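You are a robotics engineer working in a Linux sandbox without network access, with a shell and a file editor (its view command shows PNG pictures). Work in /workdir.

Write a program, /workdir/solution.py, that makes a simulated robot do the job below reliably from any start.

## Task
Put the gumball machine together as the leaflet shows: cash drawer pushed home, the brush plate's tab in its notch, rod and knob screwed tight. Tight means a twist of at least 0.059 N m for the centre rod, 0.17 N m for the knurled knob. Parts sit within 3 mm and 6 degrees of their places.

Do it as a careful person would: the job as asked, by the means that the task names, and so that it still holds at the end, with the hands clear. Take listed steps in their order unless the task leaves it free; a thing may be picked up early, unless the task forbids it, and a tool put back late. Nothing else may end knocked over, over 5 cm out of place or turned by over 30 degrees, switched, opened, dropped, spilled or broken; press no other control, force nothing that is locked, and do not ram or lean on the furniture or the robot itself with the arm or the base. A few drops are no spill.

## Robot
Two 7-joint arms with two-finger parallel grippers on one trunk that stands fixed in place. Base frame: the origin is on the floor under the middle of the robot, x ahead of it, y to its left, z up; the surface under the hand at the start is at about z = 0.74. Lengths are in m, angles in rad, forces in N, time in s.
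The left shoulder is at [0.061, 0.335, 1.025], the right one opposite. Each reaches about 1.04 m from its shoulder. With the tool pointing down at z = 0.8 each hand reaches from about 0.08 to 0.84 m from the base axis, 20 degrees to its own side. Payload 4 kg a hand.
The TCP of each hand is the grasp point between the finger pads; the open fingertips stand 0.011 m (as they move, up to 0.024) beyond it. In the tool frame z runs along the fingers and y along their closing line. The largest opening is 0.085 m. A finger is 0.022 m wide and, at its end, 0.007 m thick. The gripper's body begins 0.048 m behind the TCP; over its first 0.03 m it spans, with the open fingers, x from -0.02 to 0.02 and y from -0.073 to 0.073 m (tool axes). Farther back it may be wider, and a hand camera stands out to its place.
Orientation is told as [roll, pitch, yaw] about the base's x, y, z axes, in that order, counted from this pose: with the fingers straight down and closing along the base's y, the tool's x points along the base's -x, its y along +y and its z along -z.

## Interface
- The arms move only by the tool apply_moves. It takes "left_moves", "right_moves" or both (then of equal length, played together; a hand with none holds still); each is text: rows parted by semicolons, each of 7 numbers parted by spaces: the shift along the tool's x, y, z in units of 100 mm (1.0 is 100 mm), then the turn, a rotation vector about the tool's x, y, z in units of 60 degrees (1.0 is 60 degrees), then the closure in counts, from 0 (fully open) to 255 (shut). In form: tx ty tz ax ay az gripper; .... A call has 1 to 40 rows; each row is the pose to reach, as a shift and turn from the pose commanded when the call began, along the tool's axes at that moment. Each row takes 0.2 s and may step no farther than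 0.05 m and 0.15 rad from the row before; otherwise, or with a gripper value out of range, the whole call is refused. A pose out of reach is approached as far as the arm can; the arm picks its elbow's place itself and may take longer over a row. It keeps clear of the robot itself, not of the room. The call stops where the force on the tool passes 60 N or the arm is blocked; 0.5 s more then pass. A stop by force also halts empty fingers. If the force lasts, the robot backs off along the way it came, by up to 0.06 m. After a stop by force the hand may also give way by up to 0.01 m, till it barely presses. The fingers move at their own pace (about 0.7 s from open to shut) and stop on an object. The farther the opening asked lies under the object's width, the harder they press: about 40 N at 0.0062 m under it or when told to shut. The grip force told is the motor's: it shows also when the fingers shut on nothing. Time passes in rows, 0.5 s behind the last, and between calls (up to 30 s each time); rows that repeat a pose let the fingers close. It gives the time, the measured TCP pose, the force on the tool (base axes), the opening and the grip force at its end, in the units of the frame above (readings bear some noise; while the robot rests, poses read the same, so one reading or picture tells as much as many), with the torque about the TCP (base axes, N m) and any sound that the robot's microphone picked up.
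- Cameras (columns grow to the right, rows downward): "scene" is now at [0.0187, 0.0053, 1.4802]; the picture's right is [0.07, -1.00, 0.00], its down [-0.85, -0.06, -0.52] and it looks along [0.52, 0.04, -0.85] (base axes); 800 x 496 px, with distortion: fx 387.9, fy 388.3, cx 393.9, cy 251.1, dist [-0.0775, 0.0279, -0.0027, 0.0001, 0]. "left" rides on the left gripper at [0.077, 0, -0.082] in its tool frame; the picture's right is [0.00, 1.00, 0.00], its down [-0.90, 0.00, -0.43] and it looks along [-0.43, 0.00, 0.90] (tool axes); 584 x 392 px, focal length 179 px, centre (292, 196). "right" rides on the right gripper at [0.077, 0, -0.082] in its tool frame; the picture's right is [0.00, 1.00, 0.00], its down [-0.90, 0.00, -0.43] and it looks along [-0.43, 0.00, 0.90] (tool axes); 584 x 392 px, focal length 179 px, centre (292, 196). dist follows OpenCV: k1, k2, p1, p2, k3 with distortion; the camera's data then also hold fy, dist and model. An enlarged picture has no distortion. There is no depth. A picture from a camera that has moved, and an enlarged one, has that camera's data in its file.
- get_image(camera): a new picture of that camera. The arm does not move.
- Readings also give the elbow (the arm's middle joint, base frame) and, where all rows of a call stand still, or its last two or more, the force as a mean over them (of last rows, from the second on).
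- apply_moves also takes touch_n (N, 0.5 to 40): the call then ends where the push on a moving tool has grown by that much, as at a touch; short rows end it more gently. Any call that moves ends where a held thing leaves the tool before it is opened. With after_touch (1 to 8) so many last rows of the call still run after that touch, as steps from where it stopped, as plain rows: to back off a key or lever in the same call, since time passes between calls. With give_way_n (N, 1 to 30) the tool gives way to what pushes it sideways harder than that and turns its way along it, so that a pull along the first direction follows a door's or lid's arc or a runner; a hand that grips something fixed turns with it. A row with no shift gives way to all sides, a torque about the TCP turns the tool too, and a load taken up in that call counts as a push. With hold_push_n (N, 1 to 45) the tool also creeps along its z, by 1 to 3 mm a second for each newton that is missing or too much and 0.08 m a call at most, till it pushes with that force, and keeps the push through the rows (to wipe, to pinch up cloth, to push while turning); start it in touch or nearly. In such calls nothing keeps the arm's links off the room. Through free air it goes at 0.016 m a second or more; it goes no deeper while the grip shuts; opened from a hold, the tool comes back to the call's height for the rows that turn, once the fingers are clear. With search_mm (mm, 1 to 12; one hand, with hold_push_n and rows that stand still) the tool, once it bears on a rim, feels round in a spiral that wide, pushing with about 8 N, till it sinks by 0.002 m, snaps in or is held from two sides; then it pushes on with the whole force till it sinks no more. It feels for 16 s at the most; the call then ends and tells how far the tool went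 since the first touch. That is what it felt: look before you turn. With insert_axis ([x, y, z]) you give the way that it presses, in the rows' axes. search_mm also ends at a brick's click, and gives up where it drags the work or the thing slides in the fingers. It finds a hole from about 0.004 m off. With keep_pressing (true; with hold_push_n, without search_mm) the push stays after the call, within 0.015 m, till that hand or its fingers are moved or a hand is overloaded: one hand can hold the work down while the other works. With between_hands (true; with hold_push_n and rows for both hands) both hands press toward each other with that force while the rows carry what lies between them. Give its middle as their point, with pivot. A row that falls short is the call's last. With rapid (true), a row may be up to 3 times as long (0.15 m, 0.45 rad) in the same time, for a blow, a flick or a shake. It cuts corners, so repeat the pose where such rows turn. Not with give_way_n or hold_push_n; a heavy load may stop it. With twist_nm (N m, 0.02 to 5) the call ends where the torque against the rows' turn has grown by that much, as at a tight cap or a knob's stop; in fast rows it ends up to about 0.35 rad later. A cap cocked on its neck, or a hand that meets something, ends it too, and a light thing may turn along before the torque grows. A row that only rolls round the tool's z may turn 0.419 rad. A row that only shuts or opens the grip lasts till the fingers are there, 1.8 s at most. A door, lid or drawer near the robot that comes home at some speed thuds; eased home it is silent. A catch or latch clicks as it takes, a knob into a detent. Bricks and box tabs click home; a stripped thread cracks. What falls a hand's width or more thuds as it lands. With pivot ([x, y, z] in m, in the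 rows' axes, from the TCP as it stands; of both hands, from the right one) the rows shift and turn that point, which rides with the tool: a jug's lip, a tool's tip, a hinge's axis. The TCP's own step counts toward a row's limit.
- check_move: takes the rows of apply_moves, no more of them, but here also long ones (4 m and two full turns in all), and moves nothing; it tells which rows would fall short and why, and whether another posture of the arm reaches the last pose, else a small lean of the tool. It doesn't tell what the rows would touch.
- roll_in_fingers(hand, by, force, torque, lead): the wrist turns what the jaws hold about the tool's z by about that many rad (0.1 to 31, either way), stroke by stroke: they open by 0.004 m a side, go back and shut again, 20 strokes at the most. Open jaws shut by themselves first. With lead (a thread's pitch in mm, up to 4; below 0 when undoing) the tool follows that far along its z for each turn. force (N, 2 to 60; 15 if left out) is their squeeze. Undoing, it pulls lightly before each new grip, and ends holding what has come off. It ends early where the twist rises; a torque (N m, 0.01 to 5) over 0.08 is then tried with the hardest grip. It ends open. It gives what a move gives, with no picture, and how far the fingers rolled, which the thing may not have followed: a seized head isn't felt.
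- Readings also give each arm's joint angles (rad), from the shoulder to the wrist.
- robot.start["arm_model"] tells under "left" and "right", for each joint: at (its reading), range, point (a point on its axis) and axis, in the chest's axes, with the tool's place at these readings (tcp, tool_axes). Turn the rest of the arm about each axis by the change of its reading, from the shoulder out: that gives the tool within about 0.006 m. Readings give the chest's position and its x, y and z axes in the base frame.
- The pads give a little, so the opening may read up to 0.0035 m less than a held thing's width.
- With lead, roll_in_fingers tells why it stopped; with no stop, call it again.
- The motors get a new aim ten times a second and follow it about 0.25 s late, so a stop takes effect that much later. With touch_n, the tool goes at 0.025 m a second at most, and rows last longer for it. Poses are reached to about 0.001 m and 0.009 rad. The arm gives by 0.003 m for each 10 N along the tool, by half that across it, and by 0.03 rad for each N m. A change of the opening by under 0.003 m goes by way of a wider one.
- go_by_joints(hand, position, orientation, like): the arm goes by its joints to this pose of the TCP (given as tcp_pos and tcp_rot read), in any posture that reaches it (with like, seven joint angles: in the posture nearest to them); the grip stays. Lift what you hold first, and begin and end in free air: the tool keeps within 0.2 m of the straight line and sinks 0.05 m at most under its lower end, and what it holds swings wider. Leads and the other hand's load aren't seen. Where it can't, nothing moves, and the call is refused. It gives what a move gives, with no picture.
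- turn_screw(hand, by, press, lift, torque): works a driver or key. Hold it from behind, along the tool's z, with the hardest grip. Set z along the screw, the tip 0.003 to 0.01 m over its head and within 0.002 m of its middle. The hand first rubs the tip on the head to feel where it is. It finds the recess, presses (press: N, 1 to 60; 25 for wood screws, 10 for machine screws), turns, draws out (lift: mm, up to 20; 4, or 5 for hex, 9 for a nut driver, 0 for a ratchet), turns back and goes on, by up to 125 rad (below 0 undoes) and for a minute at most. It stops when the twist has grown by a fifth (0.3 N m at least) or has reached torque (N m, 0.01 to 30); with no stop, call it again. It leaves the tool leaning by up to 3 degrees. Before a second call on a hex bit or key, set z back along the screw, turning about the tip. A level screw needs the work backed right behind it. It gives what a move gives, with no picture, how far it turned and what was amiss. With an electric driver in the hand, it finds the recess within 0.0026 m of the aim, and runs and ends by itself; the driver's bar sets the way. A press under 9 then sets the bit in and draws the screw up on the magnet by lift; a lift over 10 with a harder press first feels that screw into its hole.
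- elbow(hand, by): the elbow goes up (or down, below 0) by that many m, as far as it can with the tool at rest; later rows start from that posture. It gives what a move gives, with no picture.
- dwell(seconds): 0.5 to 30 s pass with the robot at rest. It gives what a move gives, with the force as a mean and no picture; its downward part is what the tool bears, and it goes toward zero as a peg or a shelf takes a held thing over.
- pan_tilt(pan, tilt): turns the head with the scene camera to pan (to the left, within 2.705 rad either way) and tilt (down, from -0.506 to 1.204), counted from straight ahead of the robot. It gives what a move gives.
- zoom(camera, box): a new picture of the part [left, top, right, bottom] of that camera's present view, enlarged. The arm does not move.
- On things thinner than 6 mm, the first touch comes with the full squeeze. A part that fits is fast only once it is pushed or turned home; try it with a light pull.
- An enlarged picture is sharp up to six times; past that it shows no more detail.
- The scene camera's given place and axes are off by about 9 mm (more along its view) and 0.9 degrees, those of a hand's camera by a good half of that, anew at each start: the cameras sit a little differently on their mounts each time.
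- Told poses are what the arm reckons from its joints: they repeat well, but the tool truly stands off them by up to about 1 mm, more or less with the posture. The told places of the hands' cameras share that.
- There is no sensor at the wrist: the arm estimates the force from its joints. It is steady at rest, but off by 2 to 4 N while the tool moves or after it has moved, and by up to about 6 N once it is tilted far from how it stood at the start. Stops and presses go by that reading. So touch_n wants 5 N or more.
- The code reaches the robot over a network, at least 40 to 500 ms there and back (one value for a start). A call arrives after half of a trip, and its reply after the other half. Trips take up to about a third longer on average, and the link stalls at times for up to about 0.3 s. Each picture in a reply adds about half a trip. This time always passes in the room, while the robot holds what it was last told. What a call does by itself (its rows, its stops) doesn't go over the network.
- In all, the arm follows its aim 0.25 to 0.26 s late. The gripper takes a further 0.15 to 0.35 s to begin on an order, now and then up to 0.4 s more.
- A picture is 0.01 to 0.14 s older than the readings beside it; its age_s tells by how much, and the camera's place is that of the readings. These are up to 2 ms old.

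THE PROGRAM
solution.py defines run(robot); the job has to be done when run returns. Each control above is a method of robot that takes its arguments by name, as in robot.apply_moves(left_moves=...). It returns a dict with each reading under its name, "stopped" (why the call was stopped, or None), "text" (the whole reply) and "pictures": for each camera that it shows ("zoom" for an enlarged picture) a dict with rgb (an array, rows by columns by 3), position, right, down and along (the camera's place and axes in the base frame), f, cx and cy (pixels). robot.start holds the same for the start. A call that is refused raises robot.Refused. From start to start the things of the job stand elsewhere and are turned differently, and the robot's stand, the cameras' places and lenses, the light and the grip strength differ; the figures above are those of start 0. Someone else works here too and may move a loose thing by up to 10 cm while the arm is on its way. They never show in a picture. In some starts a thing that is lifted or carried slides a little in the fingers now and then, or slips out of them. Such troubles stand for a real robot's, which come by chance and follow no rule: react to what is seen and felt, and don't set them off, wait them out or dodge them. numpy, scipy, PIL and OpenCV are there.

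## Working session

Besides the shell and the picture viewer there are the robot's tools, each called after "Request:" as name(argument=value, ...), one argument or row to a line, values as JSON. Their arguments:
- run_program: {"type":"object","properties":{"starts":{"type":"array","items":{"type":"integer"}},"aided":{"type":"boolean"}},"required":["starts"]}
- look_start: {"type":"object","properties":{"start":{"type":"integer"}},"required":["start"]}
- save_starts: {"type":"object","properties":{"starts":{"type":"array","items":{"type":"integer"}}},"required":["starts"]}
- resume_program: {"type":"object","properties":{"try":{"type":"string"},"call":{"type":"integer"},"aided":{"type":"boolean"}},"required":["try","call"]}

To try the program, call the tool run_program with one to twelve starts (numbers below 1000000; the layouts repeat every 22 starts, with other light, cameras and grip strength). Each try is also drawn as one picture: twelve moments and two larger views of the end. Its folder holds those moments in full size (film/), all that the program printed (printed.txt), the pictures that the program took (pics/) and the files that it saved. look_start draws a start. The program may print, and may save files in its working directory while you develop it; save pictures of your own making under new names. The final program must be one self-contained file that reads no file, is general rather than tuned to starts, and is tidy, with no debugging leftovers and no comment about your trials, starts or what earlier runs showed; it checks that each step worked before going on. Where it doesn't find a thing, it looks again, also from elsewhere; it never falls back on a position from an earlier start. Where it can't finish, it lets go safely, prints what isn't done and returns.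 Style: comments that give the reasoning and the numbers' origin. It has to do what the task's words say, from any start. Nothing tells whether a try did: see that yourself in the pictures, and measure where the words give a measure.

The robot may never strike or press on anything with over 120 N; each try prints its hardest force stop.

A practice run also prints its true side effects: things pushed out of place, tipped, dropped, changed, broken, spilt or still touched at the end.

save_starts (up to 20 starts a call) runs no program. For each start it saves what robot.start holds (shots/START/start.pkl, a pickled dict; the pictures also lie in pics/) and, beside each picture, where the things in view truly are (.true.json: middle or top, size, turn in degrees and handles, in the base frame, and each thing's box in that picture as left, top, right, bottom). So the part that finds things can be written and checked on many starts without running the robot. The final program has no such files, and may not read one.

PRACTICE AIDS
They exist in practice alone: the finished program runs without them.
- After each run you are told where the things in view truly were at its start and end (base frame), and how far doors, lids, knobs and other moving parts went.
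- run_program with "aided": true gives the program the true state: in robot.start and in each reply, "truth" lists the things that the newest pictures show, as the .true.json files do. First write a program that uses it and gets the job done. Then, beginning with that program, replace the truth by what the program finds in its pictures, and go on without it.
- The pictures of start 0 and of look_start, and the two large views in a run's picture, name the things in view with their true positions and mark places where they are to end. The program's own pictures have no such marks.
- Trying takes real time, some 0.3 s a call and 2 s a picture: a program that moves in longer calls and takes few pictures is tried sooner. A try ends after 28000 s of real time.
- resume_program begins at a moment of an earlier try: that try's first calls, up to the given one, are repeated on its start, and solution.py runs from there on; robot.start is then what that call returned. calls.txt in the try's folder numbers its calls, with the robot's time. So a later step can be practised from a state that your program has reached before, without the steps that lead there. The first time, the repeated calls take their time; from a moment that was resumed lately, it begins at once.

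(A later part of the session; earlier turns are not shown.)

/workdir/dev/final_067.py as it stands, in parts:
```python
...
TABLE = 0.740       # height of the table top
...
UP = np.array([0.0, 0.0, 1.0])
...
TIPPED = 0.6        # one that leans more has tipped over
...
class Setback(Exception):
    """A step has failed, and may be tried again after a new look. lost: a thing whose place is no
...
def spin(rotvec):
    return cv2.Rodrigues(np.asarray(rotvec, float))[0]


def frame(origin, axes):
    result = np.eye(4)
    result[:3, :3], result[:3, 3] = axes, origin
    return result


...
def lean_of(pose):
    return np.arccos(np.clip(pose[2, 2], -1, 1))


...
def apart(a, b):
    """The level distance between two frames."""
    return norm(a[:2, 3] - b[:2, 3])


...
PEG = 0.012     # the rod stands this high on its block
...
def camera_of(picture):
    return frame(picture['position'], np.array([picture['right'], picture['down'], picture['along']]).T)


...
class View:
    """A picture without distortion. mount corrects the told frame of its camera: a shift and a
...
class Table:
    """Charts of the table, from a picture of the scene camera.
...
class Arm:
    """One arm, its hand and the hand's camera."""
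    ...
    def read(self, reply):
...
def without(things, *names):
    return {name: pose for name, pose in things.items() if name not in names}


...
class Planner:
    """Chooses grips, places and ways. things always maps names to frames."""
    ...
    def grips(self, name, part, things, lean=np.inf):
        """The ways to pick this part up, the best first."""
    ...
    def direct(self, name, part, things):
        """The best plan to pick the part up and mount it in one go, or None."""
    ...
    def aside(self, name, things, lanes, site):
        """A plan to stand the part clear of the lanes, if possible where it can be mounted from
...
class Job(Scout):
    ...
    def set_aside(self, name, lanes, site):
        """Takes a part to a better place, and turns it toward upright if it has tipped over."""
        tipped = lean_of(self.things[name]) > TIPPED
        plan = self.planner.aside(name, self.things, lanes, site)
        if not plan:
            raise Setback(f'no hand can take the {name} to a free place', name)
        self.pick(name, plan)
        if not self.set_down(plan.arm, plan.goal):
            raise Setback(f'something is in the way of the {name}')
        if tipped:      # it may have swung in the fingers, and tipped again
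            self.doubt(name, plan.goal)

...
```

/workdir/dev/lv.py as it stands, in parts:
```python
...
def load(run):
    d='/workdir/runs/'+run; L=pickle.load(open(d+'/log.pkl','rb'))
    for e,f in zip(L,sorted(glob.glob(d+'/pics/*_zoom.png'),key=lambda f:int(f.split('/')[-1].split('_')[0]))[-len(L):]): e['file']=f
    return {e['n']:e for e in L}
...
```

View /workdir/runs/067_start225/film.png

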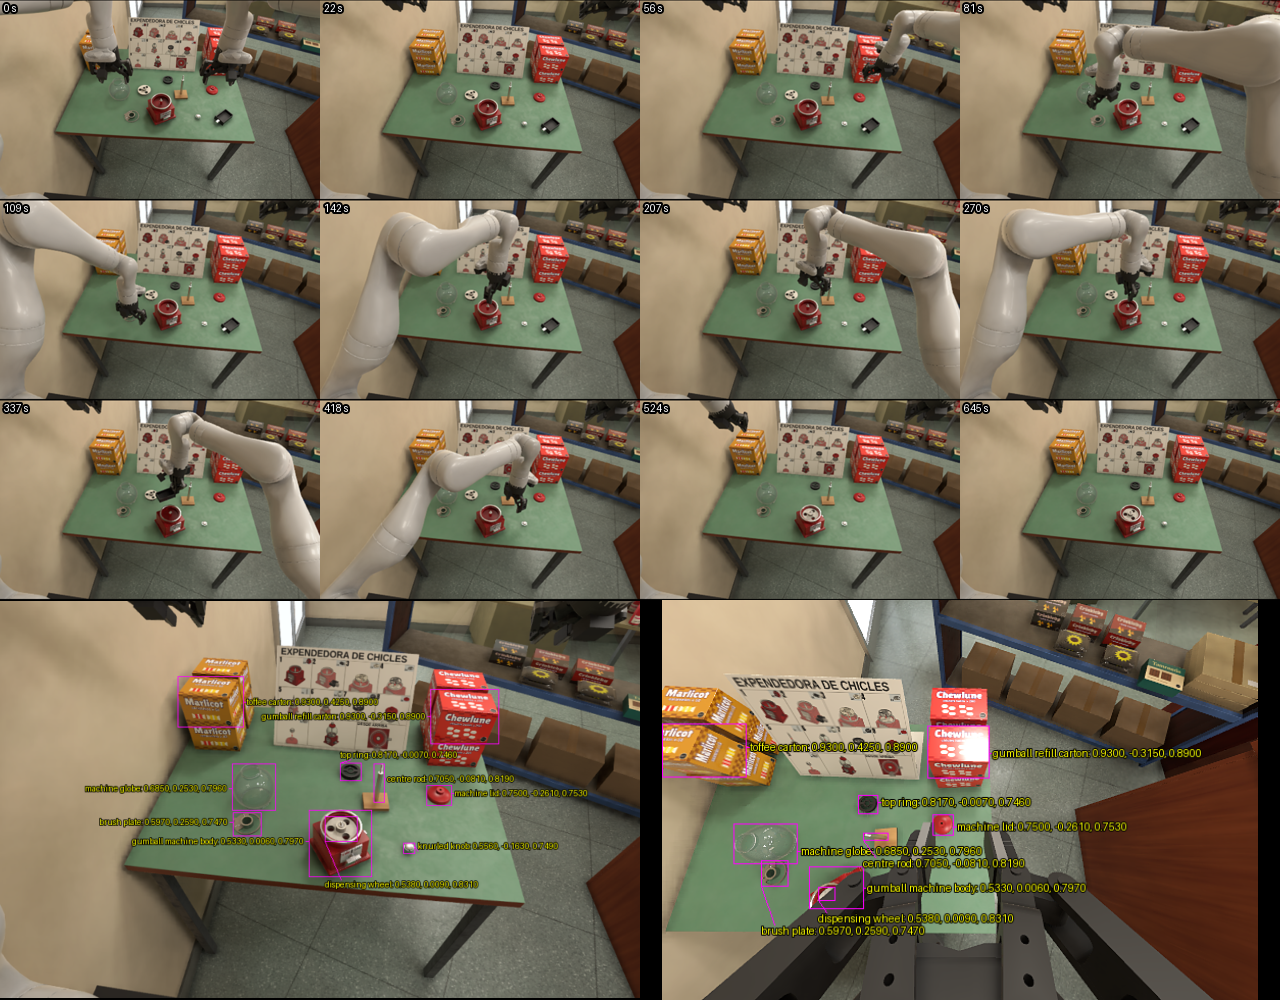

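```bash
cd /workdir; grep -n "    def aside" -A26 solution.py | cut -c1-140; grep -n "set_aside(" -B14 -A4 solution.py | sed -n '20,90p' | cut -c1-140; grep -n "^class Table" -A14 solution.py | cut -c1-130; grep -n "Table(\|Planner(" solution.py; grep -l "Planner(" dev/*.py | grep -v final | head
```

```text
1346:    def aside(self, name, things, lanes, site):
1347-        """A plan to stand the part clear of the lanes, if possible where it can be mounted from
1348-        once the body is at the site. A part that has tipped over may need more than one such step."""
1349-        part, shape, others = things[name], SHAPES[name], without(things, name)
1350-        spots, free = self.spots(shape.spread(part), others)
1351-        free = np.minimum(free, self.spots(shape.spread(part), {'body': site})[1] - 0.01)
1352-        if len(lanes):
1353-            beside = norm(spots[:, None, :2] - lanes[:, :2], axis=2) - lanes[:, 3] - shape.radius
1354-            free = np.minimum(free, np.maximum(beside, lanes[:, 2] - lanes[:, 4] - TABLE - shape.height).min(axis=1))
1355-        # A spot is good if it is near, roomy and at an easy reach for an arm that can mount the part.
1356-        helpers = [arm for arm, _ in self.mounters(name, site)] or self.arms
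1357-        strain = np.min([abs(norm(spots[:, :2] - arm.shoulder[:2], axis=1) - 0.53) for arm in helpers], axis=0)
1358-        way = norm(spots[:, :2] - part[:2, 3], axis=1)
1359-        cost = way + 12 * np.maximum(0.05 - free, 0) + 6 * np.maximum(strain - 0.11, 0)
1360-        grips = self.grips(name, part, things, STEEP) or self.grips(name, part, things)
1361-        # A neck that points down is hard to get at, and the globe swings in such a grip.
1362-        if name == 'globe' and lying(part) and (not grips or lean_of(part) > 1.75):
1363-            grips = self.pinches(part, things) or grips
1364-        grips = distinct(grips, bool(GRIPS[name].headings))
1365-        grips = [plan for plan in grips if plan.cost < grips[0].cost + 0.5][:8]
1366-        # What blocks the drawer now is cleared away before its turn.
1367-        later = {'body': site} if len(lanes) else {**others, 'body': site}
1368-        plans, stopgap = [], None
1369-        for i in [i for i in np.argsort(cost) if free[i] > 0.022]:
1370-            if plans and cost[i] + grips[0].cost > cheapest(plans).cost or len(plans) > 5:
1371-                break
1372-            for plan in grips:
--
2021-            arm.move(goal, speed=0.03)
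2022-            if arm.real[2] > goal[2]:       # as the body tips, its post rises
2023-                break
2024-        arm.move(shifted(arm.pose, -lift), speed=0.03)
2025-        self.note('body', site)
2026-        self.let_go(arm)
2027-        if not self.inspect('body', site):
2028-            raise Setback('the body has not arrived', 'body')
2029-
2030-    def prepare(self):
2031-        """Brings the body where the hands can work on it, and clears the drawer's way."""
2032-        site, lanes, blockers = self.planner.site(without(self.things, *self.mounted))
2033-        self.done = []      # a drawer that is in already has to be checked again
2034-        if blockers:
2035:            self.set_aside(blockers[0], lanes, site)
2036-        elif apart(site, self.things['body']) > MM:
2037-            self.shift_body(site)
2038-        else:
2039-            self.site = site
--
2211-            self.go(arm, shifted(start, 0.06 * UP))
2212-            arm.exit = [arm.pose]
2213-            if arm.move(start, speed=0.025, touch=TOUCH + 2):
2214-                raise Setback('the fingers met something before the drawer', 'body')
2215-            arm.exit = [start, *arm.exit]
2216-            arm.move(shifted(end, -beyond * out), speed=0.012, touch=TOUCH + 3)
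2217-            arm.leave()
2218-
2219-    def mount(self, name):
2220-        """Takes the next step with this part."""
2221-        arm, part = None, self.things[name]
2222-        if name not in self.mounted:
2223-            plan = self.planner.direct(name, part, self.things) if lean_of(part) < TIPPED else None
2224-            if not plan:
2225:                self.set_aside(name, np.zeros((0, 5)), self.things['body'])
2226-                return
2227-            arm = plan.arm
2228-            self.pick(name, plan)
2229-            if name == 'drawer':
570:class Table:
571-    """Charts of the table, from a picture of the scene camera.
572-
573-    top:  how far a cell lies inside the free table top.
574-    room: how far it is from anything tall. Whatever ends the view of the green top (leaflet,
575-          cartons, wall) counts as tall, and so does all that is behind it.
576-    backdrop: the top with its notches closed, for a part not yet found may have cut those.
577-    """
578-
579-    def __init__(self, view, parts):
580-        pixels = view.pixels(CELLS)
581-        green = view.sample(view.colours['other'] < 0.5, pixels).astype(np.uint8)
582-        green = largest(cv2.morphologyEx(green, cv2.MORPH_OPEN, disc(0.008)))
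583-        if not green.any():
584-            raise GiveUp('the table is not in sight')
1614:            top = CELLS[Table(View(whole, camera_of(whole), self.scene_mount), {}).top > 0]
1623:        table = Table(view, self.things)
1625:        self.planner = Planner(self.arms, table)
dev/exp_elbow.py
dev/g2.py
dev/g4.py
dev/t4.py
```

```bash
cd /workdir; python3 - <<'EOF'
s = open('dev/final_067.py').read()
old = """        plan = self.planner.aside(name, self.things, lanes, site)
        if not plan:
            raise Setback(f'no hand can take the {name} to a free place', name)
"""
new = """        plan = self.planner.aside(name, self.things, lanes, site)
        if not plan:
            neighbour, plan = self.planner.make_room(name, self.things, self.mounted, lanes, site)
            if not plan:
                raise Setback(f'no hand can take the {name} to a free place', name)
            name, tipped = neighbour, lean_of(self.things[neighbour]) > TIPPED
"""
assert s.count(old) == 1
s = s.replace(old, new)
old = "    def aside(self, name, things, lanes, site):\n"
new = '''    def make_room(self, name, things, mounted, lanes, site):
        """For a part that can't be gripped where it is: the loose neighbour that hems it in, and a
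        plan to stand that beyond the 73 mm that the open hand spans to each side."""
        part = things[name]
        if not self.grips(name, part, things):
            lanes = np.r_[lanes, [[*part[:2, 3], TABLE, 0.073, 0.1]]]
            for other in without(things, name, 'body', 'block', 'rod', *mounted):
                if apart(things[other], part) < 0.15 and self.grips(name, part, without(things, other)):
                    plan = self.aside(other, things, lanes, site)
                    if plan:
                        return other, plan
        return None, None

''' + old
assert s.count(old) == 1
open('dev/cand.py', 'w').write(s.replace(old, new))
EOF
cat > /tmp/t.py <<'EOF'
import sys, glob, json, pickle, types, time
sys.path.insert(0, '/workdir/dev')
from cand import *
from PIL import Image
f = sorted(glob.glob('/workdir/runs/067_start225/pics/*_scene.json'))[-1]
start = pickle.load(open(sorted(glob.glob('/workdir/shots/*/start.pkl'))[0], 'rb'))
whole = dict(start['pictures']['scene']); j = json.load(open(f))
whole.update({k: (np.array(v) if isinstance(v, list) else v) for k, v in j.items()}); whole['rgb'] = np.array(Image.open(f[:-4] + 'png').convert('RGB'))
robot = types.SimpleNamespace(start=start, Refused=Exception)
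arms = [Arm(robot, 'left'), Arm(robot, 'right')]
for a in arms: a.pose = a.parking
F = lambda x, y, yaw, z=TABLE: frame([x, y, z], spin(np.radians(yaw) * UP))
things = dict(body=F(.538, .009, -58), plate=F(.597, .259, 165), globe=F(.685, .253, 0), ring=F(.817, -.007, 0), lid=F(.75, -.261, 0), block=F(.705, -.081, -85), rod=F(.705, -.081, -85, TABLE + PEG), knob=F(.556, -.163, 0))
P = Planner(arms, Table(View(whole, camera_of(whole), np.zeros(6)), things))
for yaw in (165, 75):
    things['plate'] = F(.597, .259, yaw); t = time.time()
    print(yaw, 'grips', len(P.grips('plate', things['plate'], things)), 'aside', bool(P.aside('plate', things, np.zeros((0, 5)), things['body'])), flush=True)
    other, plan = P.make_room('plate', things, [], np.zeros((0, 5)), things['body'])
    print(' ', other, plan and (plan.arm.side, np.round(plan.grip, 2), np.round(plan.goal[:3, 3], 3)), round(time.time() - t, 1), flush=True)
    if plan:
        after = {**things, other: plan.goal}
        print('  then direct:', bool(P.direct('plate', after['plate'], after)), 'globe direct:', bool(P.direct('globe', after['globe'], without(after, 'plate'))), flush=True)
EOF
timeout 50 python3 /tmp/t.py
```

```text
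165 grips 0 aside False
  globe ('left', array([ 0.68,  0.25,  0.86, -0.13,  0.  ,  0.  ]), array([0.7 , 0.4 , 0.74])) 0.8
  then direct: True globe direct: True
75 grips 0 aside False
  globe ('left', array([ 0.68,  0.25,  0.86, -0.13,  0.  ,  0.  ]), array([0.7 , 0.4 , 0.74])) 0.8
  then direct: True globe direct: True
```

```bash
cd /workdir; cp dev/cand.py solution.py; python3 -c "import solution; print('ok', callable(solution.run))"; awk 'length > 120' solution.py | wc -l; diff dev/final_067.py solution.py; grep -c -i -E "truth|pickle|imwrite|open\(" solution.py; grep -n "self.mounted *=\|self.mounted," solution.py | head -4; grep -c "touched something" runs/067_*/printed.txt
```

```text
ok True
0
1345a1346,1358
>     def make_room(self, name, things, mounted, lanes, site):
>         """For a part that can't be gripped where it is: the loose neighbour that hems it in, and a
>         plan to stand that beyond the 73 mm that the open hand spans to each side."""
>         part = things[name]
>         if not self.grips(name, part, things):
>             lanes = np.r_[lanes, [[*part[:2, 3], TABLE, 0.073, 0.1]]]
>             for other in without(things, name, 'body', 'block', 'rod', *mounted):
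>                 if apart(things[other], part) < 0.15 and self.grips(name, part, without(things, other)):
>                     plan = self.aside(other, things, lanes, site)
>                     if plan:
>                         return other, plan
>         return None, None
> 
1995c2008,2011
<             raise Setback(f'no hand can take the {name} to a free place', name)
---
>             neighbour, plan = self.planner.make_room(name, self.things, self.mounted, lanes, site)
>             if not plan:
>                 raise Setback(f'no hand can take the {name} to a free place', name)
>             name, tipped = neighbour, lean_of(self.things[neighbour]) > TIPPED
0
1536:        self.mounted = []           # the parts that are on the machine
2008:            neighbour, plan = self.planner.make_room(name, self.things, self.mounted, lanes, site)
runs/067_start225/printed.txt:0
runs/067_start325/printed.txt:0
```

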